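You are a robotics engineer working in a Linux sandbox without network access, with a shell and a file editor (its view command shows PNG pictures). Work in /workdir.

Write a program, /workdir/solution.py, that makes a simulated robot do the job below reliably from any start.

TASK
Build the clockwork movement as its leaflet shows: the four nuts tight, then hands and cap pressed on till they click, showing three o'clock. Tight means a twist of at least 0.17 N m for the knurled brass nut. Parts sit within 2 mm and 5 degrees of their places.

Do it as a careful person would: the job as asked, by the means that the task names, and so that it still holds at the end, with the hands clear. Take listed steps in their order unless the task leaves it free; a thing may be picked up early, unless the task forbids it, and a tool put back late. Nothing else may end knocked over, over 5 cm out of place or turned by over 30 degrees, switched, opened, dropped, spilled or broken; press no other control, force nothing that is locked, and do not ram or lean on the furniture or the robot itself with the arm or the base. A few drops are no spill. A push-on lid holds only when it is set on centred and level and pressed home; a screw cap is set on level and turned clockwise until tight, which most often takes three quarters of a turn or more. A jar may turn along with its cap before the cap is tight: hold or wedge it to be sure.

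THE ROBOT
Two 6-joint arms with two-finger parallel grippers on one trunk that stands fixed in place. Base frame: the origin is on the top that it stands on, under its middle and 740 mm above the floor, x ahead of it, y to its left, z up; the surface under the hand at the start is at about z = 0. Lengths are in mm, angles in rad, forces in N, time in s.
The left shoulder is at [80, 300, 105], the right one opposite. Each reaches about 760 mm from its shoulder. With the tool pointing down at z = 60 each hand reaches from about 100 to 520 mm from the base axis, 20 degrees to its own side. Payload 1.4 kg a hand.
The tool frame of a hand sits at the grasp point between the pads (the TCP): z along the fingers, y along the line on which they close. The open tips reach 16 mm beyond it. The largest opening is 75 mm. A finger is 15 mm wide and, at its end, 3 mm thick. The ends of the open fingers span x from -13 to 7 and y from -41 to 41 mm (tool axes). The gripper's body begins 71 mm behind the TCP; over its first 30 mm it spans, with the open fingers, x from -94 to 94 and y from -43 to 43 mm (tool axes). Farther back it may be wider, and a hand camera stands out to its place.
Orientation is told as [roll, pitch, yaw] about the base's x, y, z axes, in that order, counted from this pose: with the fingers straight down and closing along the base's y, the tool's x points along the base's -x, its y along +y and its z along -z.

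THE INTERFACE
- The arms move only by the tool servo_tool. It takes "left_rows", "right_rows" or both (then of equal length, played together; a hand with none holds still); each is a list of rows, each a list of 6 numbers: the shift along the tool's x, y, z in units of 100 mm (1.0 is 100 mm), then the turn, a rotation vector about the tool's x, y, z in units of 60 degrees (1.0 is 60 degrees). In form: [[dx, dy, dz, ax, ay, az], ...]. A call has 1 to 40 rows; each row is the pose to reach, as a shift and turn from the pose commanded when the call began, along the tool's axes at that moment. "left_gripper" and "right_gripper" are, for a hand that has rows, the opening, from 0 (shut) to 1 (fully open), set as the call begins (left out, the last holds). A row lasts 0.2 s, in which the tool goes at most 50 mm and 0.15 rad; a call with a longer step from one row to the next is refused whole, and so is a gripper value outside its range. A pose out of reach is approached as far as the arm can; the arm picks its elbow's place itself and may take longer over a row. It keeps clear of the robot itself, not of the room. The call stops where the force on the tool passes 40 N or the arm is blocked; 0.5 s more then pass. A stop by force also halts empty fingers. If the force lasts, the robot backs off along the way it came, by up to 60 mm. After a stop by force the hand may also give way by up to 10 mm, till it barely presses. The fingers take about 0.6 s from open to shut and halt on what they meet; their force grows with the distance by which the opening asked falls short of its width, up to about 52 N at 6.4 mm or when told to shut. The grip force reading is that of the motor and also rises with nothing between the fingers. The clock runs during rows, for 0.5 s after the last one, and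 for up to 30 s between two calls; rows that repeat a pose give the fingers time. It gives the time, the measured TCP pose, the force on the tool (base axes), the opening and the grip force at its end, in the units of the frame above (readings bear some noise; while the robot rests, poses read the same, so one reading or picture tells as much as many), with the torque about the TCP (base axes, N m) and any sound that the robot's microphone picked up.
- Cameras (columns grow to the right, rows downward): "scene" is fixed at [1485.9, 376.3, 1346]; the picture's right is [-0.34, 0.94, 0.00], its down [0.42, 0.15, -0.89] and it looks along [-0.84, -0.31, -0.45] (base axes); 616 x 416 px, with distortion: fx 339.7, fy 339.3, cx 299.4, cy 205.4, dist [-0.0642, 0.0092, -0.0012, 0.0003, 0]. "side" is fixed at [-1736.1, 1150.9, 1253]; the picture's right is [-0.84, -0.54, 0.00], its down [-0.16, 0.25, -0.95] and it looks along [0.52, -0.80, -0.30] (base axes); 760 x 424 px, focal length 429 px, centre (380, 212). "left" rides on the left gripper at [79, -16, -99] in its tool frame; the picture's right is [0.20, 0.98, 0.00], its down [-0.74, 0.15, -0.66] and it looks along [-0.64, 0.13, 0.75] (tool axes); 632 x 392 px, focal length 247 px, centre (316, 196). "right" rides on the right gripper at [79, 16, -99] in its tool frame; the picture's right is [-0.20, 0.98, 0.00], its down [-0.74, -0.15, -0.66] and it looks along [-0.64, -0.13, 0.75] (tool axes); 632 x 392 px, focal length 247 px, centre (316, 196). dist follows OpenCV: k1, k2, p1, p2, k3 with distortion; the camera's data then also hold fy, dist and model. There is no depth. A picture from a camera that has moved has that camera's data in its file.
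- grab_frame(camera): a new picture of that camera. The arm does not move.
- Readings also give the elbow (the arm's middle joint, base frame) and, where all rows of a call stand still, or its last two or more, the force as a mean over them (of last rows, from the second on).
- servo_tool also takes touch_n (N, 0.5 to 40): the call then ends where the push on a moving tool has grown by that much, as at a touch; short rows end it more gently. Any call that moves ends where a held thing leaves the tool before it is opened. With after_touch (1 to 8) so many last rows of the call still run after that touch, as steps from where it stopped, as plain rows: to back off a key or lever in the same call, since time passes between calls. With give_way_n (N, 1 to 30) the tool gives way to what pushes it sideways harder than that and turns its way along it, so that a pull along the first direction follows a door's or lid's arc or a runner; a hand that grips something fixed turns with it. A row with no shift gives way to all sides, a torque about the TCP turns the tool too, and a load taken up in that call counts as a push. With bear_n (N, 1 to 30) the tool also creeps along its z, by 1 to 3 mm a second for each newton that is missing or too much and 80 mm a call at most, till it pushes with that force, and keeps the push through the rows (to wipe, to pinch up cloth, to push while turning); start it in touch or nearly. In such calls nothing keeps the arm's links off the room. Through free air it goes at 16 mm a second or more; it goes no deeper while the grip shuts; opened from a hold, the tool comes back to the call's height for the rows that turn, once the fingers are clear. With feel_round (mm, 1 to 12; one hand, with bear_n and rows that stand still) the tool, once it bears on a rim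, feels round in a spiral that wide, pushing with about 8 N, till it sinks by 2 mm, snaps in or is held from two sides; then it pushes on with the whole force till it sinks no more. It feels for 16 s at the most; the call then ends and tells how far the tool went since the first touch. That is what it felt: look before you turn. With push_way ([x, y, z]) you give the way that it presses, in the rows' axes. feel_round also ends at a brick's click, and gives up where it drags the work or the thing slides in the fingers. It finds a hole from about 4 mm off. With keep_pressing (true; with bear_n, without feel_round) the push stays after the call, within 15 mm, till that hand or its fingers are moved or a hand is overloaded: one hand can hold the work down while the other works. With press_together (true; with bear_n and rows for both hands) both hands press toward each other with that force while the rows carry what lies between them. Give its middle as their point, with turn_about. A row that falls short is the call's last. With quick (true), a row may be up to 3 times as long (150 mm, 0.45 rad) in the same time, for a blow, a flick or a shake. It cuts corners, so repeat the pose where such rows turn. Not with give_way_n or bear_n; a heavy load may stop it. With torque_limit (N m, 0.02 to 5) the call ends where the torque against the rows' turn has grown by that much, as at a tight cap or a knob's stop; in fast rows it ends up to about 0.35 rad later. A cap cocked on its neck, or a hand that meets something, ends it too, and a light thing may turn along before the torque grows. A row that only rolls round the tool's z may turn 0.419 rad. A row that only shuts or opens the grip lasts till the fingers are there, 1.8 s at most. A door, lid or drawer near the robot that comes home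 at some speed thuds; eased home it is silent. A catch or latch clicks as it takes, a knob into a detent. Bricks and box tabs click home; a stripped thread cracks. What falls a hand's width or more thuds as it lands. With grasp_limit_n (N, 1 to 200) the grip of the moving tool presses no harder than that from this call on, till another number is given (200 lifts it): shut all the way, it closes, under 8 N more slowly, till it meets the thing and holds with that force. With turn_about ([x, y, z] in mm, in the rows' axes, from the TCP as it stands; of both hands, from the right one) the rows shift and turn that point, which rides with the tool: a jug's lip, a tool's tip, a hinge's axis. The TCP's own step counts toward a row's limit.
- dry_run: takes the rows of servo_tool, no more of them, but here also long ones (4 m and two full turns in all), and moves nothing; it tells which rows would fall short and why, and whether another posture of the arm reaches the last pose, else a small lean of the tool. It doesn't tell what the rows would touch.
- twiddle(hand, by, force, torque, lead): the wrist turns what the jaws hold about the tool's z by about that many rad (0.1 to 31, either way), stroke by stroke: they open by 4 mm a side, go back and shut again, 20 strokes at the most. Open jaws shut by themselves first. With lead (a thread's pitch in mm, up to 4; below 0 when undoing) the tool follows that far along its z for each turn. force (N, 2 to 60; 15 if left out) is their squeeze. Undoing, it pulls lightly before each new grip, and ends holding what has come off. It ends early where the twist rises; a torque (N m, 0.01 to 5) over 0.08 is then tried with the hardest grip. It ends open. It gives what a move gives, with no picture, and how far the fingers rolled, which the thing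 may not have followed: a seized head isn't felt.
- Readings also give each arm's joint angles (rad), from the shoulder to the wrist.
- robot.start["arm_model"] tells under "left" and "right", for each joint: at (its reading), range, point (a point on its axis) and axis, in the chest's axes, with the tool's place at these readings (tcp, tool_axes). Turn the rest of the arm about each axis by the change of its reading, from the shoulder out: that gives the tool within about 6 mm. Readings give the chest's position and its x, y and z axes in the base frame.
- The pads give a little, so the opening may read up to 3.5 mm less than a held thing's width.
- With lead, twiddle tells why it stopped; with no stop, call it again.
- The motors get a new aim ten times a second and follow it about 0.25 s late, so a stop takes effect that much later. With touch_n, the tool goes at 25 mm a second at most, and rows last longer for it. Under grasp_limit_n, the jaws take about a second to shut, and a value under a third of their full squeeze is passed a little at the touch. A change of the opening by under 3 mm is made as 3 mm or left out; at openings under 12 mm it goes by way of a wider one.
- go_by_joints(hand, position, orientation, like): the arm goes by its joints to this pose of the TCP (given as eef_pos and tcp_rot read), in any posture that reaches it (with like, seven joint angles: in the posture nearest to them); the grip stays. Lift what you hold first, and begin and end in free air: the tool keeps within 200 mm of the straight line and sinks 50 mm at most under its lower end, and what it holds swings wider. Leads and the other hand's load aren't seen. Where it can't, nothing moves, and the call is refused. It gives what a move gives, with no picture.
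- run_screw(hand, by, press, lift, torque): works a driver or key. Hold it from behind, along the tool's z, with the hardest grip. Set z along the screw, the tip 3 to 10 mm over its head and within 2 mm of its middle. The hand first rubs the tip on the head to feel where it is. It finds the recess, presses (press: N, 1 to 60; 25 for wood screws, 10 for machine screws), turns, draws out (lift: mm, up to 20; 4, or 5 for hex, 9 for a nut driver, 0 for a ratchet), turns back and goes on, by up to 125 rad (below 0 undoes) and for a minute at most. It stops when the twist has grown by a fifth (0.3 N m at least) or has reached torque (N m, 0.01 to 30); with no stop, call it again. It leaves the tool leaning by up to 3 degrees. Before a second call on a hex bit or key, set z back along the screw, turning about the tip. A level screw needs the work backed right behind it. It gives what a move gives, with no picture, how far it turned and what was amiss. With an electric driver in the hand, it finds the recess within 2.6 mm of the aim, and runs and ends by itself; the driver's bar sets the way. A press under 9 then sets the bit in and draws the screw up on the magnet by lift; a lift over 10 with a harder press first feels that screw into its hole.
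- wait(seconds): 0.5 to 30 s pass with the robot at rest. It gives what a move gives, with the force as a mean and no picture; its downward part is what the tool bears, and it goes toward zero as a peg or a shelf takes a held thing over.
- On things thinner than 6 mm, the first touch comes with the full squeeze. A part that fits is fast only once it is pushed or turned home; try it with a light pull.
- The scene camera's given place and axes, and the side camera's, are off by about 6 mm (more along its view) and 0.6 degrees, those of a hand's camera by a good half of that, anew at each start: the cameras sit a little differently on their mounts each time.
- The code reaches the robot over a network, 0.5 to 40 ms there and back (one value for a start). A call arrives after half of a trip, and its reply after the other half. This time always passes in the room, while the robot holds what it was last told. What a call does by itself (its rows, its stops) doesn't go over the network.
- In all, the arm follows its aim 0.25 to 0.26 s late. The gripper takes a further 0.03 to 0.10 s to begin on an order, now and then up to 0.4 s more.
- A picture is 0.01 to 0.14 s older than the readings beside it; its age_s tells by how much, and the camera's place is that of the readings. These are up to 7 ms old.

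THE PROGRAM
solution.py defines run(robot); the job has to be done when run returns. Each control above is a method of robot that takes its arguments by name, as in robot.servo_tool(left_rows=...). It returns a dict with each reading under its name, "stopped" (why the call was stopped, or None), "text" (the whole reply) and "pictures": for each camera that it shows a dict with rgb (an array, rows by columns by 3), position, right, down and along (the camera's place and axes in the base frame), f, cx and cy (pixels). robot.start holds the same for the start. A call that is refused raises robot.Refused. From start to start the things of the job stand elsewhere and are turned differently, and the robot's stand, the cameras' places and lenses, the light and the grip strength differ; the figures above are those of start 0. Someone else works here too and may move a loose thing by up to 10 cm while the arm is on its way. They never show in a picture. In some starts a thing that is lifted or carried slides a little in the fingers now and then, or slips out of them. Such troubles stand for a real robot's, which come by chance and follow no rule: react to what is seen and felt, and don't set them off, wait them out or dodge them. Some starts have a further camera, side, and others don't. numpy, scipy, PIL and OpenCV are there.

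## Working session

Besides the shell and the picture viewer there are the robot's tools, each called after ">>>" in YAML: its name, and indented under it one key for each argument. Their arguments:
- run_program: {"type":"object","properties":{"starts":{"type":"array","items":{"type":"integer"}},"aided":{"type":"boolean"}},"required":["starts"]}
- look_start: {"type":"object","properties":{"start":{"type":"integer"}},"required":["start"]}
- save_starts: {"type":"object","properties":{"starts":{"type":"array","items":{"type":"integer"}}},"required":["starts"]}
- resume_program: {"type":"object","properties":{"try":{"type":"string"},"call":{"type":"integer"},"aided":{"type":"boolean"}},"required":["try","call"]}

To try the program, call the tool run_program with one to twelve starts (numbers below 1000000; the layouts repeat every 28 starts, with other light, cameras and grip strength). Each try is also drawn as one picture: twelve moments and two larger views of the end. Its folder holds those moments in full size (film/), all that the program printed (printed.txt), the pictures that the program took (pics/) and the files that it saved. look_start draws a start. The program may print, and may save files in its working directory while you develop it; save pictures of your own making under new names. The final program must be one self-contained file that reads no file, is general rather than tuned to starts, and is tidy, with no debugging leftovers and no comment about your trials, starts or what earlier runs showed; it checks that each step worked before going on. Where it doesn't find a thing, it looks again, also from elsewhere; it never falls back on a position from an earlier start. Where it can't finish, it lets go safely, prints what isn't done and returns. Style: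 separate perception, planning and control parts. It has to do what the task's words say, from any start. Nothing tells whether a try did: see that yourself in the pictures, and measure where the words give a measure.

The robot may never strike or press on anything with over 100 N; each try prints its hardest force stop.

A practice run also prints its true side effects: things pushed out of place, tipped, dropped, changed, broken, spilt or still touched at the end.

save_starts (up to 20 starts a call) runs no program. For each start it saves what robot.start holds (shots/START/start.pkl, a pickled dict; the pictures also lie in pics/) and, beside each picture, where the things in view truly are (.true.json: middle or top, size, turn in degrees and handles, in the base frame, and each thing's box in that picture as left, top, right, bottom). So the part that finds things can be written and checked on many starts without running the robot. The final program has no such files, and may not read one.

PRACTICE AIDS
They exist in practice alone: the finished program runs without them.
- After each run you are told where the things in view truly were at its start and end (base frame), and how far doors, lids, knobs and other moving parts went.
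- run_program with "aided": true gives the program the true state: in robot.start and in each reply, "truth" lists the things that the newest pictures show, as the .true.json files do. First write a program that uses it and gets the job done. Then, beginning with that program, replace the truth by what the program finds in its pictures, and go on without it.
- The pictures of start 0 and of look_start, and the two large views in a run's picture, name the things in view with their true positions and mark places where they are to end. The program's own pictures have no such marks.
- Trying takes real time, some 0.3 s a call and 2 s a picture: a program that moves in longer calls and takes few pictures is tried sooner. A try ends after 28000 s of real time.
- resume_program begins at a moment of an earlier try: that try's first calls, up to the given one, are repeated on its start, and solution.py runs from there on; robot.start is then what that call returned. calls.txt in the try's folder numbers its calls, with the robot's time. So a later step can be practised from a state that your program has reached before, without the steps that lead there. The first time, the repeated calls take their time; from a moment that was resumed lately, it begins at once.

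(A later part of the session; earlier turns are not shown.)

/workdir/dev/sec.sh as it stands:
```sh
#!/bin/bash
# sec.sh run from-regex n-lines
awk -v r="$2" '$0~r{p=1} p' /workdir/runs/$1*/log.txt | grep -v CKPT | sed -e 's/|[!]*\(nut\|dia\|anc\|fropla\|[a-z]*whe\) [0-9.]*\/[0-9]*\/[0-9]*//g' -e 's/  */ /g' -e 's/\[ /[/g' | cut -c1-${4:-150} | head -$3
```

>>> run_program:
  starts: [227,228,240,241,242,243,244,245,246,247,248,249]
  aided: true

```text
start 227: the program ran to its end; ended at 2130 s after 898 calls; force stops 0; side effects: none; picture: runs/035_start227/film.png
truly, at the start (base frame, mm): clock back plate middle [318.0, 111.0, 59.0], turned -86.0 degrees; great wheel middle [180.0, 311.0, 37.0], turned -92.0 degrees; minute wheel middle [279.0, 354.0, 37.0], turned -92.0 degrees; small wheel middle [275.0, 260.0, 37.0], turned -92.0 degrees; escape wheel middle [365.0, 348.0, 37.0], turned -92.0 degrees; blue steel anchor middle [361.0, 258.0, 37.0], turned -92.0 degrees; clock front plate middle [383.0, -248.0, 21.0], turned -84.0 degrees; clock dial middle [380.0, -82.0, 6.0], turned -83.0 degrees; plate rest middle [383.0, -248.0, 7.0], turned -84.0 degrees; peg board middle [265.0, 307.0, 15.0], turned -92.0 degrees; wick pin middle [411.0, 487.0, 66.0], turned -90.0 degrees; wick pin block middle [410.0, 510.0, 20.0], turned 0.0 degrees; wick pin middle [412.0, 535.0, 66.0], turned -90.0 degrees; wooden wick bridge middle [260.0, 490.0, 9.0], turned -4.0 degrees; clockwork leaflet middle [574.0, 95.0, 133.0], turned -90.0 degrees; candle mould foot middle [265.0, 635.0, 13.0], turned -90.0 degrees
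truly, at the end (base frame, mm): clock back plate middle [319.0, 111.0, 59.0], turned -86.0 degrees; great wheel middle [270.0, 108.0, 50.0], turned -86.0 degrees; minute wheel middle [319.0, 111.0, 50.0], turned -158.0 degrees; small wheel middle [345.0, 140.0, 50.0], turned -176.0 degrees; escape wheel middle [367.0, 113.0, 50.0], turned -88.0 degrees; blue steel anchor middle [390.0, 115.0, 50.0], turned -86.0 degrees; clock front plate middle [319.0, 110.0, 85.0], turned -86.0 degrees; clock dial middle [380.0, -82.0, 6.0], turned -83.0 degrees; knurled brass nut middle [396.0, 167.0, 88.0], turned -30.0 degrees; knurled brass nut middle [236.0, 157.0, 89.0], turned 77.0 degrees; knurled brass nut middle [402.0, 64.0, 88.0], turned -39.0 degrees; short hour hand middle [266.0, -85.0, 5.0], turned -57.0 degrees; long minute hand middle [149.0, -7.0, 4.0], turned -96.0 degrees; peg board middle [265.0, 307.0, 15.0], turned -92.0 degrees; wooden wick bridge middle [260.0, 490.0, 9.0], turned -4.0 degrees; wick pin middle [411.0, 487.0, 66.0], turned -90.0 degrees
nut: stopped in row 9 (left hand): the held thing left the tool; the commanded pose is now the measured one
Giving up: the nut is still not tight.
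Not done: nut not tight, nut not fitted, dial not fitted, hour hand not fitted, minute hand not fitted, cap not fitted.

start 228: the program ran to its end; ended at 1455 s after 1134 calls; force stops 0; side effects: none; picture: runs/035_start228/film.png
truly, at the start (base frame, mm): clock back plate middle [307.0, 107.0, 59.0], turned -89.0 degrees; great wheel middle [210.0, 303.0, 37.0], turned -76.0 degrees; minute wheel middle [293.0, 372.0, 37.0], turned -76.0 degrees; small wheel middle [316.0, 281.0, 37.0], turned -76.0 degrees; escape wheel middle [377.0, 391.0, 37.0], turned -76.0 degrees; blue steel anchor middle [398.0, 304.0, 37.0], turned -76.0 degrees; clock front plate middle [338.0, -268.0, 21.0], turned -94.0 degrees; clock dial middle [394.0, -79.0, 6.0], turned -78.0 degrees; plate rest middle [338.0, -268.0, 7.0], turned -94.0 degrees; peg board middle [293.0, 324.0, 15.0], turned -76.0 degrees; wick pin middle [411.0, 487.0, 66.0], turned -90.0 degrees; wick pin block middle [410.0, 510.0, 20.0], turned 0.0 degrees; wick pin middle [412.0, 535.0, 66.0], turned -90.0 degrees; wooden wick bridge middle [260.0, 490.0, 9.0], turned -4.0 degrees; clockwork leaflet middle [574.0, 95.0, 133.0], turned -90.0 degrees; candle mould foot middle [265.0, 635.0, 13.0], turned -90.0 degrees
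truly, at the end (base frame, mm): clock back plate middle [307.0, 107.0, 59.0], turned -89.0 degrees; great wheel middle [259.0, 106.0, 50.0], turned -150.0 degrees; minute wheel middle [308.0, 107.0, 50.0], turned -162.0 degrees; small wheel middle [335.0, 134.0, 50.0], turned -90.0 degrees; escape wheel middle [356.0, 108.0, 50.0], turned 31.0 degrees; blue steel anchor middle [379.0, 108.0, 50.0], turned -89.0 degrees; clock front plate middle [308.0, 107.0, 85.0], turned -89.0 degrees; clock dial middle [312.0, 107.0, 87.0], turned -90.0 degrees; knurled brass nut middle [387.0, 160.0, 88.0], turned -121.0 degrees; knurled brass nut middle [388.0, 56.0, 88.0], turned 44.0 degrees; knurled brass nut middle [228.0, 54.0, 88.0], turned 75.0 degrees; short hour hand middle [308.0, 90.0, 97.0], turned -89.0 degrees; long minute hand middle [333.0, 106.0, 106.0], turned -91.0 degrees; domed brass cap middle [307.0, 107.0, 117.0], turned -77.0 degrees; peg board middle [292.0, 324.0, 15.0], turned -76.0 degrees; wick pin middle [411.0, 487.0, 66.0], turned -90.0 degrees
escape wheel: stopped in row 5 (left hand): the held thing left the tool; the commanded pose is now the measured one
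escape wheel: stopped in row 4 (left hand): the held thing left the tool; the commanded pose is now the measured one
cap: it is not where it was
The movement is built.

start 240: the program ran to its end; ended at 1318 s after 1326 calls; force stops 0; side effects: none; picture: runs/035_start240/film.png
truly, at the start (base frame, mm): clock back plate middle [312.0, 108.0, 59.0], turned -88.0 degrees; great wheel middle [216.0, 323.0, 37.0], turned -83.0 degrees; minute wheel middle [307.0, 381.0, 37.0], turned -83.0 degrees; small wheel middle [318.0, 288.0, 37.0], turned -83.0 degrees; escape wheel middle [393.0, 389.0, 37.0], turned -83.0 degrees; blue steel anchor middle [402.0, 300.0, 37.0], turned -83.0 degrees; clock front plate middle [407.0, -248.0, 21.0], turned -88.0 degrees; clock dial middle [377.0, -78.0, 6.0], turned -83.0 degrees; plate rest middle [407.0, -248.0, 7.0], turned -88.0 degrees; peg board middle [300.0, 333.0, 15.0], turned -83.0 degrees; wick pin middle [411.0, 487.0, 66.0], turned -90.0 degrees; wick pin block middle [410.0, 510.0, 20.0], turned 0.0 degrees; wick pin middle [412.0, 535.0, 66.0], turned -90.0 degrees; wooden wick bridge middle [260.0, 490.0, 9.0], turned -4.0 degrees; clockwork leaflet middle [574.0, 95.0, 133.0], turned -90.0 degrees; candle mould foot middle [265.0, 635.0, 13.0], turned -90.0 degrees
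truly, at the end (base frame, mm): clock back plate middle [313.0, 109.0, 59.0], turned -88.0 degrees; great wheel middle [264.0, 107.0, 50.0], turned -148.0 degrees; minute wheel middle [312.0, 108.0, 50.0], turned -160.0 degrees; small wheel middle [340.0, 136.0, 50.0], turned -88.0 degrees; escape wheel middle [361.0, 110.0, 50.0], turned -89.0 degrees; blue steel anchor middle [384.0, 111.0, 50.0], turned -87.0 degrees; clock front plate middle [313.0, 109.0, 85.0], turned -88.0 degrees; clock dial middle [318.0, 109.0, 88.0], turned -88.0 degrees; knurled brass nut middle [395.0, 60.0, 88.0], turned -55.0 degrees; knurled brass nut middle [391.0, 163.0, 89.0], turned -128.0 degrees; knurled brass nut middle [235.0, 54.0, 88.0], turned 1.0 degrees; short hour hand middle [313.0, 92.0, 97.0], turned -87.0 degrees; long minute hand middle [338.0, 109.0, 106.0], turned -89.0 degrees; domed brass cap middle [313.0, 109.0, 117.0], turned -39.0 degrees; peg board middle [300.0, 333.0, 15.0], turned -83.0 degrees; wooden wick bridge middle [260.0, 490.0, 9.0], turned -4.0 degrees
nut: it is not where it was
The movement is built.

start 241: the program ran to its end; ended at 1326 s after 1006 calls; force stops 0; side effects: none; picture: runs/035_start241/film.png
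truly, at the start (base frame, mm): clock back plate middle [340.0, 105.0, 59.0], turned -84.0 degrees; great wheel middle [235.0, 347.0, 37.0], turned -89.0 degrees; minute wheel middle [331.0, 396.0, 37.0], turned -89.0 degrees; small wheel middle [333.0, 302.0, 37.0], turned -89.0 degrees; escape wheel middle [417.0, 396.0, 37.0], turned -89.0 degrees; blue steel anchor middle [418.0, 306.0, 37.0], turned -89.0 degrees; clock front plate middle [390.0, -257.0, 21.0], turned -108.0 degrees; clock dial middle [388.0, -86.0, 6.0], turned -83.0 degrees; plate rest middle [390.0, -257.0, 7.0], turned -108.0 degrees; peg board middle [320.0, 349.0, 15.0], turned -89.0 degrees; wick pin middle [411.0, 487.0, 66.0], turned -90.0 degrees; wick pin block middle [410.0, 510.0, 20.0], turned 0.0 degrees; wick pin middle [412.0, 535.0, 66.0], turned -90.0 degrees; wooden wick bridge middle [260.0, 490.0, 9.0], turned -4.0 degrees; clockwork leaflet middle [574.0, 95.0, 133.0], turned -90.0 degrees; candle mould foot middle [265.0, 635.0, 13.0], turned -90.0 degrees
truly, at the end (base frame, mm): clock back plate middle [340.0, 105.0, 59.0], turned -84.0 degrees; great wheel middle [292.0, 100.0, 50.0], turned -148.0 degrees; minute wheel middle [340.0, 105.0, 50.0], turned -156.0 degrees; small wheel middle [365.0, 135.0, 50.0], turned -84.0 degrees; escape wheel middle [388.0, 111.0, 50.0], turned -81.0 degrees; blue steel anchor middle [411.0, 113.0, 50.0], turned -83.0 degrees; clock front plate middle [340.0, 105.0, 85.0], turned -84.0 degrees; clock dial middle [345.0, 106.0, 87.0], turned -84.0 degrees; knurled brass nut middle [414.0, 166.0, 88.0], turned -113.0 degrees; knurled brass nut middle [425.0, 63.0, 88.0], turned 35.0 degrees; knurled brass nut middle [266.0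, 45.0, 88.0], turned -1.0 degrees; short hour hand middle [342.0, 89.0, 97.0], turned -82.0 degrees; long minute hand middle [365.0, 108.0, 106.0], turned -84.0 degrees; domed brass cap middle [340.0, 105.0, 117.0], turned -88.0 degrees; peg board middle [319.0, 349.0, 15.0], turned -89.0 degrees; wick pin middle [411.0, 487.0, 66.0], turned -90.0 degrees
cap: it is not where it was
The movement is built.

start 242: the program ran to its end; ended at 649 s after 381 calls; force stops 0; side effects: movement front on the floor; picture: runs/035_start242/film.png
truly, at the start (base frame, mm): clock back plate middle [291.0, 105.0, 59.0], turned -82.0 degrees; great wheel middle [218.0, 331.0, 37.0], turned -86.0 degrees; minute wheel middle [312.0, 384.0, 37.0], turned -86.0 degrees; small wheel middle [318.0, 290.0, 37.0], turned -86.0 degrees; escape wheel middle [398.0, 387.0, 37.0], turned -86.0 degrees; blue steel anchor middle [403.0, 297.0, 37.0], turned -86.0 degrees; clock front plate middle [430.0, -263.0, 21.0], turned -65.0 degrees; clock dial middle [379.0, -82.0, 6.0], turned -86.0 degrees; plate rest middle [430.0, -263.0, 7.0], turned -65.0 degrees; peg board middle [303.0, 336.0, 15.0], turned -86.0 degrees; wick pin middle [411.0, 487.0, 66.0], turned -90.0 degrees; wick pin block middle [410.0, 510.0, 20.0], turned 0.0 degrees; wick pin middle [412.0, 535.0, 66.0], turned -90.0 degrees; wooden wick bridge middle [260.0, 490.0, 9.0], turned -4.0 degrees; clockwork leaflet middle [574.0, 95.0, 133.0], turned -90.0 degrees; candle mould foot middle [265.0, 635.0, 13.0], turned -90.0 degrees
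truly, at the end (base frame, mm): clock back plate middle [291.0, 105.0, 59.0], turned -82.0 degrees; great wheel middle [243.0, 98.0, 50.0], turned -142.0 degrees; minute wheel middle [291.0, 104.0, 50.0], turned -155.0 degrees; small wheel middle [315.0, 135.0, 50.0], turned -84.0 degrees; escape wheel middle [338.0, 111.0, 50.0], turned -83.0 degrees; clock front plate middle [-111.0, -721.0, -733.0], turned -153.0 degrees; clock dial middle [379.0, -82.0, 6.0], turned -86.0 degrees; peg board middle [303.0, 336.0, 15.0], turned -86.0 degrees; wooden wick bridge middle [260.0, 490.0, 9.0], turned -4.0 degrees; wick pin middle [411.0, 487.0, 66.0], turned -90.0 degrees; wick pin middle [412.0, 535.0, 66.0], turned -90.0 degrees; wick pin block middle [410.0, 510.0, 20.0], turned 0.0 degrees; plate rest middle [431.0, -264.0, 7.0], turned -65.0 degrees; candle mould foot middle [265.0, 635.0, 13.0], turned -90.0 degrees
great wheel: stopped in row 5 (left hand): the held thing left the tool; the commanded pose is now the measured one
front plate: the back plate is not where it was
front plate: stopped in row 24 (right hand): the held thing left the tool; the commanded pose is now the measured one
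Giving up: the front plate is nowhere to be seen.
Not done: front plate not fitted, nut not fitted, nut not fitted, nut not fitted, nut not fitted, dial not fitted, hour hand not fitted, minute hand not fitted, cap not fitted.

start 243: the program ran to its end; ended at 1337 s after 1083 calls; force stops 0; side effects: none; picture: runs/035_start243/film.png
truly, at the start (base frame, mm): clock back plate middle [326.0, 59.0, 59.0], turned -94.0 degrees; great wheel middle [261.0, 266.0, 37.0], turned -91.0 degrees; minute wheel middle [359.0, 312.0, 37.0], turned -91.0 degrees; small wheel middle [358.0, 218.0, 37.0], turned -91.0 degrees; escape wheel middle [445.0, 309.0, 37.0], turned -91.0 degrees; blue steel anchor middle [443.0, 219.0, 37.0], turned -91.0 degrees; clock front plate middle [405.0, -310.0, 21.0], turned -65.0 degrees; clock dial middle [444.0, -129.0, 6.0], turned -78.0 degrees; knurled brass nut middle [140.0, -259.0, 7.0], turned -107.0 degrees; plate rest middle [405.0, -310.0, 7.0], turned -65.0 degrees; peg board middle [346.0, 265.0, 15.0], turned -91.0 degrees; wick pin middle [461.0, 437.0, 66.0], turned -90.0 degrees; wooden wick bridge middle [310.0, 440.0, 9.0], turned -4.0 degrees; wick pin block middle [460.0, 460.0, 20.0], turned 0.0 degrees; wick pin middle [462.0, 485.0, 66.0], turned -90.0 degrees; candle mould foot middle [315.0, 585.0, 13.0], turned -90.0 degrees
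truly, at the end (base frame, mm): clock back plate middle [326.0, 59.0, 59.0], turned -94.0 degrees; great wheel middle [278.0, 62.0, 50.0], turned -154.0 degrees; minute wheel middle [326.0, 59.0, 50.0], turned -168.0 degrees; small wheel middle [356.0, 84.0, 50.0], turned 176.0 degrees; escape wheel middle [374.0, 56.0, 50.0], turned -94.0 degrees; blue steel anchor middle [397.0, 54.0, 50.0], turned -94.0 degrees; clock front plate middle [326.0, 59.0, 85.0], turned -93.0 degrees; clock dial middle [330.0, 59.0, 88.0], turned -93.0 degrees; knurled brass nut middle [409.0, 106.0, 89.0], turned -165.0 degrees; knurled brass nut middle [402.0, 2.0, 88.0], turned -71.0 degrees; knurled brass nut middle [250.0, 116.0, 89.0], turned -128.0 degrees; knurled brass nut middle [243.0, 13.0, 88.0], turned 54.0 degrees; short hour hand middle [322.0, 75.0, 97.0], turned 102.0 degrees; long minute hand middle [351.0, 57.0, 106.0], turned -95.0 degrees; domed brass cap middle [326.0, 59.0, 117.0], turned -94.0 degrees; wooden wick bridge middle [310.0, 440.0, 9.0], turned -4.0 degrees
The movement is built.

start 244: the program ran to its end; ended at 578 s after 329 calls; force stops 0; side effects: none; picture: runs/035_start244/film.png
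truly, at the start (base frame, mm): clock back plate middle [341.0, 105.0, 59.0], turned -85.0 degrees; great wheel middle [185.0, 318.0, 37.0], turned -81.0 degrees; minute wheel middle [273.0, 379.0, 37.0], turned -81.0 degrees; small wheel middle [288.0, 286.0, 37.0], turned -81.0 degrees; escape wheel middle [359.0, 390.0, 37.0], turned -81.0 degrees; blue steel anchor middle [372.0, 301.0, 37.0], turned -81.0 degrees; clock front plate middle [397.0, -259.0, 21.0], turned -102.0 degrees; clock dial middle [384.0, -82.0, 6.0], turned -74.0 degrees; plate rest middle [397.0, -259.0, 7.0], turned -102.0 degrees; peg board middle [269.0, 331.0, 15.0], turned -81.0 degrees; wick pin middle [411.0, 487.0, 66.0], turned -90.0 degrees; wick pin block middle [410.0, 510.0, 20.0], turned 0.0 degrees; wick pin middle [412.0, 535.0, 66.0], turned -90.0 degrees; wooden wick bridge middle [260.0, 490.0, 9.0], turned -4.0 degrees; clockwork leaflet middle [574.0, 95.0, 133.0], turned -90.0 degrees; candle mould foot middle [265.0, 635.0, 13.0], turned -90.0 degrees
truly, at the end (base frame, mm): clock back plate middle [341.0, 105.0, 59.0], turned -85.0 degrees; great wheel middle [293.0, 100.0, 50.0], turned -84.0 degrees; minute wheel middle [341.0, 105.0, 50.0], turned -158.0 degrees; small wheel middle [366.0, 134.0, 50.0], turned 5.0 degrees; escape wheel middle [389.0, 110.0, 50.0], turned -85.0 degrees; blue steel anchor middle [412.0, 112.0, 50.0], turned -84.0 degrees; clock front plate middle [341.0, 105.0, 85.0], turned -85.0 degrees; clock dial middle [384.0, -82.0, 6.0], turned -74.0 degrees; peg board middle [269.0, 331.0, 15.0], turned -81.0 degrees; wooden wick bridge middle [260.0, 490.0, 9.0], turned -4.0 degrees; wick pin middle [411.0, 487.0, 66.0], turned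 -90.0 degrees; wick pin middle [412.0, 535.0, 66.0], turned -90.0 degrees; plate rest middle [395.0, -259.0, 7.0], turned -98.0 degrees; wick pin block middle [410.0, 510.0, 20.0], turned 0.0 degrees; candle mould foot middle [265.0, 635.0, 13.0], turned -90.0 degrees
front plate: stopped in row 6 (right hand): the held thing left the tool; the commanded pose is now the measured one
Giving up: the front plate is nowhere to be seen.
Not done: front plate not fitted, nut not fitted, nut not fitted, nut not fitted, nut not fitted, dial not fitted, hour hand not fitted, minute hand not fitted, cap not fitted.

start 245: the program ran to its end; ended at 1343 s after 1019 calls; force stops 0; side effects: none; picture: runs/035_start245/film.png
truly, at the start (base frame, mm): clock back plate middle [273.0, 108.0, 59.0], turned -85.0 degrees; great wheel middle [234.0, 324.0, 37.0], turned -96.0 degrees; minute wheel middle [336.0, 360.0, 37.0], turned -96.0 degrees; small wheel middle [326.0, 267.0, 37.0], turned -96.0 degrees; escape wheel middle [421.0, 349.0, 37.0], turned -96.0 degrees; blue steel anchor middle [410.0, 259.0, 37.0], turned -96.0 degrees; clock front plate middle [407.0, -260.0, 21.0], turned -79.0 degrees; clock dial middle [378.0, -88.0, 6.0], turned -82.0 degrees; plate rest middle [407.0, -260.0, 7.0], turned -79.0 degrees; peg board middle [319.0, 315.0, 15.0], turned -96.0 degrees; wick pin middle [411.0, 487.0, 66.0], turned -90.0 degrees; wick pin block middle [410.0, 510.0, 20.0], turned 0.0 degrees; wick pin middle [412.0, 535.0, 66.0], turned -90.0 degrees; wooden wick bridge middle [260.0, 490.0, 9.0], turned -4.0 degrees; clockwork leaflet middle [574.0, 95.0, 133.0], turned -90.0 degrees; candle mould foot middle [265.0, 635.0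, 13.0], turned -90.0 degrees
truly, at the end (base frame, mm): clock back plate middle [273.0, 108.0, 59.0], turned -85.0 degrees; great wheel middle [224.0, 104.0, 50.0], turned -145.0 degrees; minute wheel middle [273.0, 108.0, 50.0], turned -157.0 degrees; small wheel middle [298.0, 138.0, 50.0], turned -86.0 degrees; escape wheel middle [321.0, 113.0, 50.0], turned -103.0 degrees; blue steel anchor middle [344.0, 115.0, 50.0], turned -85.0 degrees; clock front plate middle [273.0, 108.0, 85.0], turned -85.0 degrees; clock dial middle [277.0, 109.0, 88.0], turned -85.0 degrees; knurled brass nut middle [348.0, 167.0, 88.0], turned -83.0 degrees; knurled brass nut middle [357.0, 64.0, 88.0], turned -156.0 degrees; knurled brass nut middle [197.0, 50.0, 88.0], turned 160.0 degrees; short hour hand middle [274.0, 92.0, 97.0], turned -84.0 degrees; long minute hand middle [298.0, 110.0, 106.0], turned -86.0 degrees; domed brass cap middle [273.0, 108.0, 117.0], turned -80.0 degrees; wick pin middle [411.0, 487.0, 66.0], turned -90.0 degrees; peg board middle [319.0, 315.0, 15.0], turned -96.0 degrees
cap: it is not where it was
The movement is built.

start 246: the program ran to its end; ended at 1378 s after 1198 calls; force stops 0; side effects: none; picture: runs/035_start246/film.png
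truly, at the start (base frame, mm): clock back plate middle [302.0, 105.0, 59.0], turned -81.0 degrees; great wheel middle [236.0, 336.0, 37.0], turned -86.0 degrees; minute wheel middle [329.0, 389.0, 37.0], turned -86.0 degrees; small wheel middle [335.0, 295.0, 37.0], turned -86.0 degrees; escape wheel middle [415.0, 393.0, 37.0], turned -86.0 degrees; blue steel anchor middle [420.0, 303.0, 37.0], turned -86.0 degrees; clock front plate middle [383.0, -257.0, 21.0], turned -89.0 degrees; clock dial middle [389.0, -97.0, 6.0], turned -83.0 degrees; plate rest middle [383.0, -257.0, 7.0], turned -89.0 degrees; peg board middle [320.0, 341.0, 15.0], turned -86.0 degrees; wick pin middle [411.0, 487.0, 66.0], turned -90.0 degrees; wick pin block middle [410.0, 510.0, 20.0], turned 0.0 degrees; wick pin middle [412.0, 535.0, 66.0], turned -90.0 degrees; wooden wick bridge middle [260.0, 490.0, 9.0], turned -4.0 degrees; clockwork leaflet middle [574.0, 95.0, 133.0], turned -90.0 degrees; candle mould foot middle [265.0, 635.0, 13.0], turned -90.0 degrees
truly, at the end (base frame, mm): clock back plate middle [302.0, 106.0, 59.0], turned -81.0 degrees; great wheel middle [254.0, 98.0, 50.0], turned -140.0 degrees; minute wheel middle [302.0, 106.0, 50.0], turned -154.0 degrees; small wheel middle [325.0, 137.0, 50.0], turned -81.0 degrees; escape wheel middle [349.0, 113.0, 50.0], turned -81.0 degrees; blue steel anchor middle [373.0, 117.0, 50.0], turned -80.0 degrees; clock front plate middle [303.0, 106.0, 85.0], turned -81.0 degrees; clock dial middle [307.0, 106.0, 88.0], turned -81.0 degrees; knurled brass nut middle [372.0, 170.0, 88.0], turned -31.0 degrees; knurled brass nut middle [389.0, 67.0, 88.0], turned -169.0 degrees; knurled brass nut middle [231.0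, 41.0, 88.0], turned -48.0 degrees; short hour hand middle [305.0, 89.0, 97.0], turned -80.0 degrees; long minute hand middle [327.0, 109.0, 106.0], turned -81.0 degrees; domed brass cap middle [302.0, 106.0, 117.0], turned -65.0 degrees; peg board middle [320.0, 341.0, 15.0], turned -86.0 degrees; wooden wick bridge middle [260.0, 490.0, 9.0], turned -4.0 degrees
The movement is built.

start 247: the program ran to its end; ended at 1494 s after 960 calls; force stops 0; side effects: none; picture: runs/035_start247/film.png
truly, at the start (base frame, mm): clock back plate middle [384.0, 70.0, 59.0], turned -89.0 degrees; great wheel middle [201.0, 271.0, 37.0], turned -91.0 degrees; minute wheel middle [299.0, 316.0, 37.0], turned -91.0 degrees; small wheel middle [297.0, 222.0, 37.0], turned -91.0 degrees; escape wheel middle [385.0, 312.0, 37.0], turned -91.0 degrees; blue steel anchor middle [382.0, 222.0, 37.0], turned -91.0 degrees; clock front plate middle [432.0, -300.0, 21.0], turned -86.0 degrees; clock dial middle [444.0, -130.0, 6.0], turned -81.0 degrees; plate rest middle [432.0, -300.0, 7.0], turned -86.0 degrees; wick pin middle [461.0, 437.0, 66.0], turned -90.0 degrees; peg board middle [286.0, 269.0, 15.0], turned -91.0 degrees; wooden wick bridge middle [310.0, 440.0, 9.0], turned -4.0 degrees; wick pin block middle [460.0, 460.0, 20.0], turned 0.0 degrees; wick pin middle [462.0, 485.0, 66.0], turned -90.0 degrees; candle mould foot middle [315.0, 585.0, 13.0], turned -90.0 degrees; clockwork leaflet middle [624.0, 45.0, 133.0], turned -90.0 degrees
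truly, at the end (base frame, mm): clock back plate middle [384.0, 70.0, 59.0], turned -89.0 degrees; great wheel middle [336.0, 69.0, 50.0], turned -150.0 degrees; minute wheel middle [384.0, 70.0, 50.0], turned -91.0 degrees; small wheel middle [411.0, 98.0, 50.0], turned -91.0 degrees; escape wheel middle [432.0, 71.0, 50.0], turned -90.0 degrees; blue steel anchor middle [455.0, 71.0, 50.0], turned -89.0 degrees; clock front plate middle [385.0, 70.0, 85.0], turned -89.0 degrees; clock dial middle [389.0, 71.0, 88.0], turned -89.0 degrees; knurled brass nut middle [463.0, 123.0, 89.0], turned -20.0 degrees; knurled brass nut middle [465.0, 19.0, 88.0], turned -82.0 degrees; knurled brass nut middle [305.0, 17.0, 88.0], turned -88.0 degrees; short hour hand middle [385.0, 54.0, 97.0], turned -89.0 degrees; long minute hand middle [410.0, 70.0, 106.0], turned -91.0 degrees; domed brass cap middle [431.0, 34.0, 29.0], turned -63.0 degrees; wooden wick bridge middle [310.0, 440.0, 9.0], turned -4.0 degrees; peg board middle [286.0, 270.0, 15.0], turned -91.0 degrees
minute wheel: it is not where it was
cap: stopped in row 7 (left hand): the held thing left the tool; the commanded pose is now the measured one
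cap: something is in the fingers' way
cap: the arm cannot get there
cap: the arm cannot get there
cap: the arm cannot get there
cap: the arm cannot get there
cap: the arm cannot get there
cap: the arm cannot get there
cap: the arm cannot get there
cap: the arm cannot get there
cap: the arm cannot get there
cap: the arm cannot get there
cap: the arm cannot get there
cap: the arm cannot get there
cap: the arm cannot get there
cap: the arm cannot get there
cap: the arm cannot get there
cap: the arm cannot get there
cap: the arm cannot get there
cap: the arm cannot get there
cap: the arm cannot get there
cap: the arm cannot get there
cap: the arm cannot get there
cap: the arm cannot get there
cap: the arm cannot get there
cap: the arm cannot get there
cap: the arm cannot get there
cap: the arm cannot get there
Giving up: the cap is still not fitted.
Not done: cap not fitted.

start 248: the program ran to its end; ended at 1357 s after 814 calls; force stops 0; side effects: none; picture: runs/035_start248/film.png
truly, at the start (base frame, mm): clock back plate middle [382.0, 61.0, 59.0], turned -88.0 degrees; great wheel middle [222.0, 250.0, 37.0], turned -91.0 degrees; minute wheel middle [320.0, 296.0, 37.0], turned -91.0 degrees; small wheel middle [318.0, 202.0, 37.0], turned -91.0 degrees; escape wheel middle [406.0, 292.0, 37.0], turned -91.0 degrees; blue steel anchor middle [404.0, 202.0, 37.0], turned -91.0 degrees; clock front plate middle [462.0, -302.0, 21.0], turned -106.0 degrees; clock dial middle [425.0, -128.0, 6.0], turned -89.0 degrees; plate rest middle [462.0, -302.0, 7.0], turned -106.0 degrees; peg board middle [307.0, 249.0, 15.0], turned -91.0 degrees; wick pin middle [461.0, 437.0, 66.0], turned -90.0 degrees; wooden wick bridge middle [310.0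, 440.0, 9.0], turned -4.0 degrees; wick pin block middle [460.0, 460.0, 20.0], turned 0.0 degrees; wick pin middle [462.0, 485.0, 66.0], turned -90.0 degrees; candle mould foot middle [315.0, 585.0, 13.0], turned -90.0 degrees; clockwork leaflet middle [624.0, 45.0, 133.0], turned -90.0 degrees
truly, at the end (base frame, mm): clock back plate middle [382.0, 62.0, 59.0], turned -88.0 degrees; great wheel middle [333.0, 60.0, 50.0], turned -149.0 degrees; minute wheel middle [382.0, 61.0, 50.0], turned -162.0 degrees; small wheel middle [409.0, 90.0, 50.0], turned -88.0 degrees; escape wheel middle [430.0, 63.0, 50.0], turned -89.0 degrees; blue steel anchor middle [453.0, 64.0, 50.0], turned -88.0 degrees; clock front plate middle [382.0, 61.0, 85.0], turned -88.0 degrees; clock dial middle [386.0, 62.0, 88.0], turned -88.0 degrees; knurled brass nut middle [460.0, 116.0, 88.0], turned -87.0 degrees; knurled brass nut middle [463.0, 12.0, 89.0], turned -72.0 degrees; knurled brass nut middle [303.0, 7.0, 89.0], turned 134.0 degrees; short hour hand middle [382.0, 45.0, 97.0], turned -90.0 degrees; long minute hand middle [407.0, 63.0, 106.0], turned -87.0 degrees; domed brass cap middle [382.0, 62.0, 117.0], turned -36.0 degrees; wooden wick bridge middle [310.0, 440.0, 9.0], turned -4.0 degrees; peg board middle [307.0, 249.0, 15.0], turned -91.0 degrees
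dial: it is not where it was
The movement is built.

start 249: the program ran to its end; ended at 1296 s after 1007 calls; force stops 0; side effects: none; picture: runs/035_start249/film.png
truly, at the start (base frame, mm): clock back plate middle [285.0, 101.0, 59.0], turned -94.0 degrees; great wheel middle [208.0, 325.0, 37.0], turned -87.0 degrees; minute wheel middle [302.0, 377.0, 37.0], turned -87.0 degrees; small wheel middle [307.0, 283.0, 37.0], turned -87.0 degrees; escape wheel middle [388.0, 379.0, 37.0], turned -87.0 degrees; blue steel anchor middle [392.0, 289.0, 37.0], turned -87.0 degrees; clock front plate middle [450.0, -256.0, 21.0], turned -81.0 degrees; clock dial middle [394.0, -79.0, 6.0], turned -78.0 degrees; plate rest middle [450.0, -256.0, 7.0], turned -81.0 degrees; peg board middle [292.0, 329.0, 15.0], turned -87.0 degrees; wick pin middle [411.0, 487.0, 66.0], turned -90.0 degrees; wick pin block middle [410.0, 510.0, 20.0], turned 0.0 degrees; wick pin middle [412.0, 535.0, 66.0], turned -90.0 degrees; wooden wick bridge middle [260.0, 490.0, 9.0], turned -4.0 degrees; clockwork leaflet middle [574.0, 95.0, 133.0], turned -90.0 degrees; candle mould foot middle [265.0, 635.0, 13.0], turned -90.0 degrees
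truly, at the end (base frame, mm): clock back plate middle [285.0, 101.0, 59.0], turned -94.0 degrees; great wheel middle [236.0, 105.0, 50.0], turned -94.0 degrees; minute wheel middle [285.0, 101.0, 50.0], turned -167.0 degrees; small wheel middle [315.0, 126.0, 50.0], turned -95.0 degrees; escape wheel middle [333.0, 98.0, 50.0], turned -95.0 degrees; blue steel anchor middle [356.0, 96.0, 50.0], turned -94.0 degrees; clock front plate middle [285.0, 101.0, 85.0], turned -95.0 degrees; clock dial middle [290.0, 101.0, 87.0], turned -94.0 degrees; knurled brass nut middle [201.0, 55.0, 88.0], turned 107.0 degrees; knurled brass nut middle [361.0, 44.0, 88.0], turned -31.0 degrees; knurled brass nut middle [368.0, 148.0, 88.0], turned -33.0 degrees; short hour hand middle [284.0, 85.0, 97.0], turned -93.0 degrees; long minute hand middle [310.0, 99.0, 106.0], turned -95.0 degrees; domed brass cap middle [285.0, 101.0, 117.0], turned -45.0 degrees; peg board middle [292.0, 330.0, 15.0], turned -87.0 degrees; wooden wick bridge middle [260.0, 490.0, 9.0], turned -4.0 degrees
The movement is built.
```

```bash
cd /workdir/dev; ./sec.sh 035_start243 "^hour" 48 190
```

```text
hour hand right room 3.9 tilt -0.32 score 7.3 hd 96 [325. -136. -0.]
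 travel 971 spare 2.0 [2.7 1.0 6.0 | 0.5 -1.0 0.3]
 look 972 right houhan 0.44/114/11
 settle 975 [1.7 -1.8 0.4] [0.5 0.5 1.7]
 at grip [0.2 -0.1 1.3 | 0.2 0.1 -0.0]
 width 13.8 [-0.5 -0.1 0.3 | 0.1 0.5 0.0]
 look 980 right held [-0.6 0.3 0.1 | -0.2 -0.5 -0.0]|!!houhan 0.37/79/3|NEAR houhan False 0.40
 true: hourha [326, -154, 20, -97, 1]
 travel 983 spare 2.0 [-1.2 -1.4 -10.3 | -0.5 1.5 -0.3]
 look 984 right held [-0.6 0.3 -0.1 | -0.2 -0.4 -0.0]|bacpla 0.50/61/18|minhan 0.81/131/10|!!houhan 0.34/79/8|cap 0.52/68/4|NEAR houhan False 0.33
 true: hourha [322, 74, 124, 101, 1]
 settle 989 [-1.4 0.9 -0.2] [-0.1 -0.8 1.1] [0.3 -0.6 2.3] [-0.2 0.7 0.3] [0. 0.6 -0.3]
 gate 990 t 1221 [0.2 -0.7 15.4 | -0.1 0.2 0.0] F [0.5 0.6 -0.2] w 13.8
 lowered 992 t 1224 [0.1 -0.7 2.2 | 0.5 -0.1 0.1] F [0. 1.1 3.5] w 13.8
 look 993 right held [-0.6 0.3 -0.1 | -0.2 -0.4 -0.0]|bacpla 0.65/70/10|minhan 0.82/131/3|!!houhan 0.34/68/25|cap 0.54/68/3|NEAR houhan False 0.42
 true: hourha [323, 75, 99, 102, 1]
 seated 993 t 1224 [-0.3 -0.2 2.3 | 0.4 -0.2 0.2] F [0. 1.1 3.5] w 13.8
 push 994 4 [-0.7 -0.1 -0.7 | 0.1 0.3 0.2] [-0.1 1.6 4.8] 13.8
 push 995 8 [-1.4 0.5 -2.5 | 0.1 0.6 0.3] [-0.7 -0.9 7. ] 13.8
 ! call 996 None [('heard', 'snap')]
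 push 996 12 [-2.0 0.5 -3.9 | 0.3 0.9 0.3] [-1.8 -1.3 10.3] 13.8
 look 1001 right bacpla 0.53/95/28|minhan 0.83/131/11|houhan 0.45/84/2|cap 0.54/68/2
 released 1001 t 1234 [-0.6 0.3 -0.7 | 3.1 4.0 -1.2] F [-0.1 -0.6 -0.4] w 27.8
 dry row 9, 10, 11, 12, 13, 14, 15, 1 row 9: the arm would meet the other arm; short by 13.0 mm and 0.07 rad
 dry row 10, 11, 12, 13, 14, 15, 16, row 10: the arm would meet the other arm; short by 29.0 mm and 0.157 r
minute hand left room 4.1 tilt 0.16 score 10.6 hd 292 [216. -94. 0.]
 travel 1022 spare 2.0 [0.4 0.6 1.7 | 0.1 -0.1 0.3]
 look 1023 left minhan 0.82/132/12|cap 0.87/67/2
 settle 1028 [-0.9 -1.3 3.2] [-1.1 1. -2.2] [-0.3 1.4 -0.3] [0.1 0. -1.5]
 at grip [0.9 -0.3 1.0 | -0.0 -0.2 -0.1]
 width 11.9 [0.3 -0.1 -0.7 | -0.1 -0.1 -0.1]
 look 1033 left held [0.8 0.1 -2.1 | -1.1 -2.1 0.2]|minhan 0.72/81/1|cap 0.87/68/2
 true: minutha [244, -96, 18, -94, 1]
 travel 1035 spare 2.0 [-0.6 -0.4 -0.8 | -0.0 0.0 -0.4]
 look 1036 left held [0.9 0.1 -2.2 | -1.1 -1.9 0.6]|bacpla 0.65/182/3|minhan 0.61/83/1|houhan 0.57/88/3
 true: minutha [350, 55, 133, -96, 2]
 settle 1039 [-0. -0. -1.9] [0.7 0.5 -1.7] [-0.4 0.2 -0.5]
 gate 1040 t 1277 [-0.1 0.5 8.4 | 0.1 -0.0 -0.2] F [0.9 -0.6 0.6] w 11.9
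 lowered 1042 t 1280 [0.3 0.6 1.9 | -0.3 -0.4 -0.1] F [0.5 -0.4 4. ] w 11.9
 look 1043 left held [2.0 -0.1 -3.1 | -0.7 -1.7 1.0]|bacpla 0.70/117/7|minhan 0.67/78/13|houhan 0.63/39/1|!!cap 0.00/0/0
 true: minutha [352, 57, 107, -95, 1]
 seated 1043 t 1280 [-0.4 1.7 2.9 | -0.2 -0.0 -0.6] F [0.5 -0.4 4. ] w 11.9
 push 1044 4 [-0.0 -0.1 -0.0 | -0.1 -0.0 -0.4] [0.4 -0.6 3.9] 11.9
 push 1045 8 [-0.5 0.0 -0.7 | -0.1 0.1 -0.4] [-0.7 -0.3 6.5] 11.9
 push 1046 12 [-0.7 -0.2 -1.3 | -0.0 0.2 -0.5] [-0.5 -0.1 10. ] 11.9
 ! call 1047 None [('heard', 'snap')]
 push 1047 16 [-0.7 -0.2 -2.6 | -0.0 0.4 -0.4] [-1.6 1.1 12.6] 11.9
 look 1052 left bacpla 0.66/152/5|minhan 0.80/124/1|houhan 0.73/59/1|!!cap 0.00/0/0
```

```bash
cd /workdir/dev; ./sec.sh 035_start244 "^front" 50 190; echo ======; ./sec.sh 035_start242 "^front" 50 190
```

```text
front plate right room 9.0 tilt 0.48 score 12.6 hd 150 [402. -258. 14.]
 travel 183 spare 2.0 [0.2 -1.9 1.1 | -0.3 -0.2 -0.5]
 look 184 right fropla 0.63/460/15
 settle 187 [-0.5 1.2 0.5] [0.6 0.6 -0.1]
 at grip [-0.2 0.5 0.5 | -0.2 -0.3 0.1]
 width 19.8 [0.1 0.7 0.5 | -0.2 -0.3 -0.0]
 look 191 right held [0.2 -0.3 1.1 | -3.7 -0.5 -7.0]
 true: frontpl [385, -259, 30, -94, 2] platere [395, -259, 7, -98, 0]
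 travel 193 spare 2.0 [-1.2 0.4 -19.1 | -2.2 1.8 0.5]
 look 194 right held [2.5 -0.3 7.1 | -3.7 -0.6 -7.0]|bacpla 0.50/136/12|NEAR fropla True 0.57
 true: frontpl [341, 105, 110, -84, 3]
 ! call 196 stopped in row 6 (right hand): the held thing left the tool; the commanded pose is now the measured one []
MISHAP 196 front plate stopped in row 6 (right hand): the held thing left the tool; the commanded pose is now the measured one
 look 204 left !!bacpla 0.38/232/4|houhan 0.73/82/4
 true: frontpl [341, 105, 85, -85, 0]
 look 207 left bacpla 0.44/379/3|minhan 0.77/133/5
 look 210 left !!bacpla 0.40/483/4
 look 213 left bacpla 0.47/323/5
 look 216 left bacpla 0.45/228/9|houhan 0.74/91/5
 look 219 left bacpla 0.44/380/2|minhan 0.77/132/6
 look 222 left !!bacpla 0.40/485/2
 look 225 left bacpla 0.47/332/7
 site [505.13 -53.49 34. ] 0.13 0.32 [546. -43. 71.] tilt 112 [0.23, 0.0, 0.53, 0.18]
 site [485.13 78.51 40. ] 0.14 0.26 [463. 149. 69.] tilt 139 [0.25, 0.25, 0.22, 0.38]
 site [317.13 66.51 16. ] 0.10 0.20 [348. 46. 71.] tilt 43 [0.14, 0.2, 0.47, 0.15]
 site [301.13 158.51 94. ] 0.10 0.23 [387. 204. 111.] tilt 46 [0.58, 0.19, 0.1, 0.3]
 look 230 right houhan 0.77/79/2
 look 233 right nut 0.65/100/5
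 look 236 right nut 0.61/43/2
 look 239 right bacpla 0.50/376/5|minhan 0.73/132/9|houhan 0.77/116/3
 look 242 right bacpla 0.46/324/1|minhan 0.87/120/2|houhan 0.76/100/9
 look 245 right bacpla 0.44/542/8|minhan 0.73/131/5
 look 250 left bacpla 0.60/462/2
 look 253 left bacpla 0.49/444/2
 look 256 left bacpla 0.46/302/2
 look 259 left 
 look 264 right dia 0.73/179/0|houhan 0.81/75/3
 look 267 right dia 0.71/140/2|houhan 0.69/116/4
 look 270 right dia 0.83/175/0|houhan 0.81/114/6
 look 273 right bacpla 0.49/424/6|minhan 0.78/130/7|houhan 0.78/117/6|cap 0.59/68/1
 look 276 right bacpla 0.54/259/8|minhan 0.77/92/12|!!cap 0.38/67/3
 look 279 right !!bacpla 0.36/432/6|cap 0.66/67/3
 look 284 left bacpla 0.58/387/2|minhan 0.77/132/4
 look 287 left bacpla 0.57/327/8|minhan 0.83/130/3
 look 290 left bacpla 0.46/433/3
 look 293 left !!bacpla 0.31/299/14
 look 298 right nut 0.78/65/5
 look 301 right 
 look 304 right 
 look 307 right bacpla 0.42/486/2|minhan 0.67/132/12|houhan 0.78/117/4
======
front plate right room 9.0 tilt 0.40 score 12.8 hd 330 [437. -259. 14.]
 travel 228 spare 2.0 [-0.9 -3.2 3.8 | 0.1 -0.3 -0.7]
 look 229 right fropla 0.67/446/23
 settle 233 [0.7 2.6 0.9] [-0.8 -1.1 -4.1] [0.7 0.5 1.9]
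 at grip [1.0 0.3 1.8 | -0.2 -0.0 -0.1]
 width 19.8 [1.7 0.8 0.5 | 0.4 -0.6 -0.1]
 look 238 right held [1.5 0.1 0.0 | -2.4 0.3 -6.3]
 true: frontpl [421, -265, 31, -58, 2]
 travel 240 spare 2.0 [-1.3 0.0 -16.3 | -1.7 1.7 0.2]
 look 241 right held [3.6 0.1 6.7 | -2.8 -0.1 -6.4]|!!bacpla 0.36/115/17|NEAR bacpla False 0.49|NEAR fropla True 0.61
 true: frontpl [291, 104, 109, -82, 3]
MISHAP 241 front plate the back plate is not where it was
 ! call 245 stopped in row 24 (right hand): the held thing left the tool; the commanded pose is now the measured one [('heard', 'thud')]
MISHAP 245 front plate stopped in row 24 (right hand): the held thing left the tool; the commanded pose is now the measured one
 ! call 246 None [('heard', 'thud, thud, thud')]
 look 253 left dia 0.81/178/5|minhan 0.86/56/7|houhan 0.79/113/2|+bacpla 0.53
 true: frontpl [-111, -721, -733, -153, 180]
 look 258 right 
 look 261 right nut 0.72/101/16
 look 264 right 
 look 267 right 
 look 270 right 
 look 273 right nut 0.71/101/9
 look 276 right 
 look 279 right 
 site [393.41 -434.54 4. ] 0.11 0.23 [369. -389. 62.] tilt 112 [0.13, 0.26, 0.13, 0.58]
 site [265.41 -478.54 40. ] 0.11 0.32 [262. -527. 96.] tilt 131 [0.18, 0.56, 0.19, 0.58]
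 site [381.41 -318.54 40. ] 0.15 0.30 [392. -361. 58.] tilt 83 [0.61, 0.28, 0.11, 0.3]
 site [269.41 -362.54 4. ] 0.12 0.34 [326. -350. 56.] tilt 96 [0.6, 0.62, 0.1, 0.31]
 look 282 right dia 0.75/181/2
 look 285 right 
 look 288 right nut 0.75/98/4
 look 291 right bacpla 0.56/499/16|minhan 0.76/131/10|houhan 0.87/116/2
 look 294 right bacpla 0.53/274/5|minhan 0.89/128/3|houhan 0.90/99/4
 look 297 right bacpla 0.55/517/19|minhan 0.85/131/6|houhan 0.82/115/3|cap 0.62/59/8
 look 302 left bacpla 0.65/513/3
 look 305 left bacpla 0.59/400/4
 look 308 left bacpla 0.61/238/2
 look 311 left 
 look 316 right dia 0.77/179/1
 look 319 right dia 0.74/141/2
 look 322 right dia 0.87/171/1|houhan 0.81/115/7
 look 325 right bacpla 0.60/483/16|minhan 0.81/133/8|houhan 0.88/116/2|cap 0.62/68/3
 look 328 right bacpla 0.56/299/5|minhan 0.89/129/2|houhan 0.80/66/6|cap 0.49/60/10
 look 331 right bacpla 0.57/393/16|cap 0.74/66/5
 look 336 left bacpla 0.65/477/2|minhan 0.81/101/2
 look 339 left bacpla 0.60/356/2|minhan 0.91/128/2|houhan 0.82/115/6|cap 0.59/57/6
 look 342 left bacpla 0.63/365/3
 look 345 left bacpla 0.65/170/13
 look 350 right 
```

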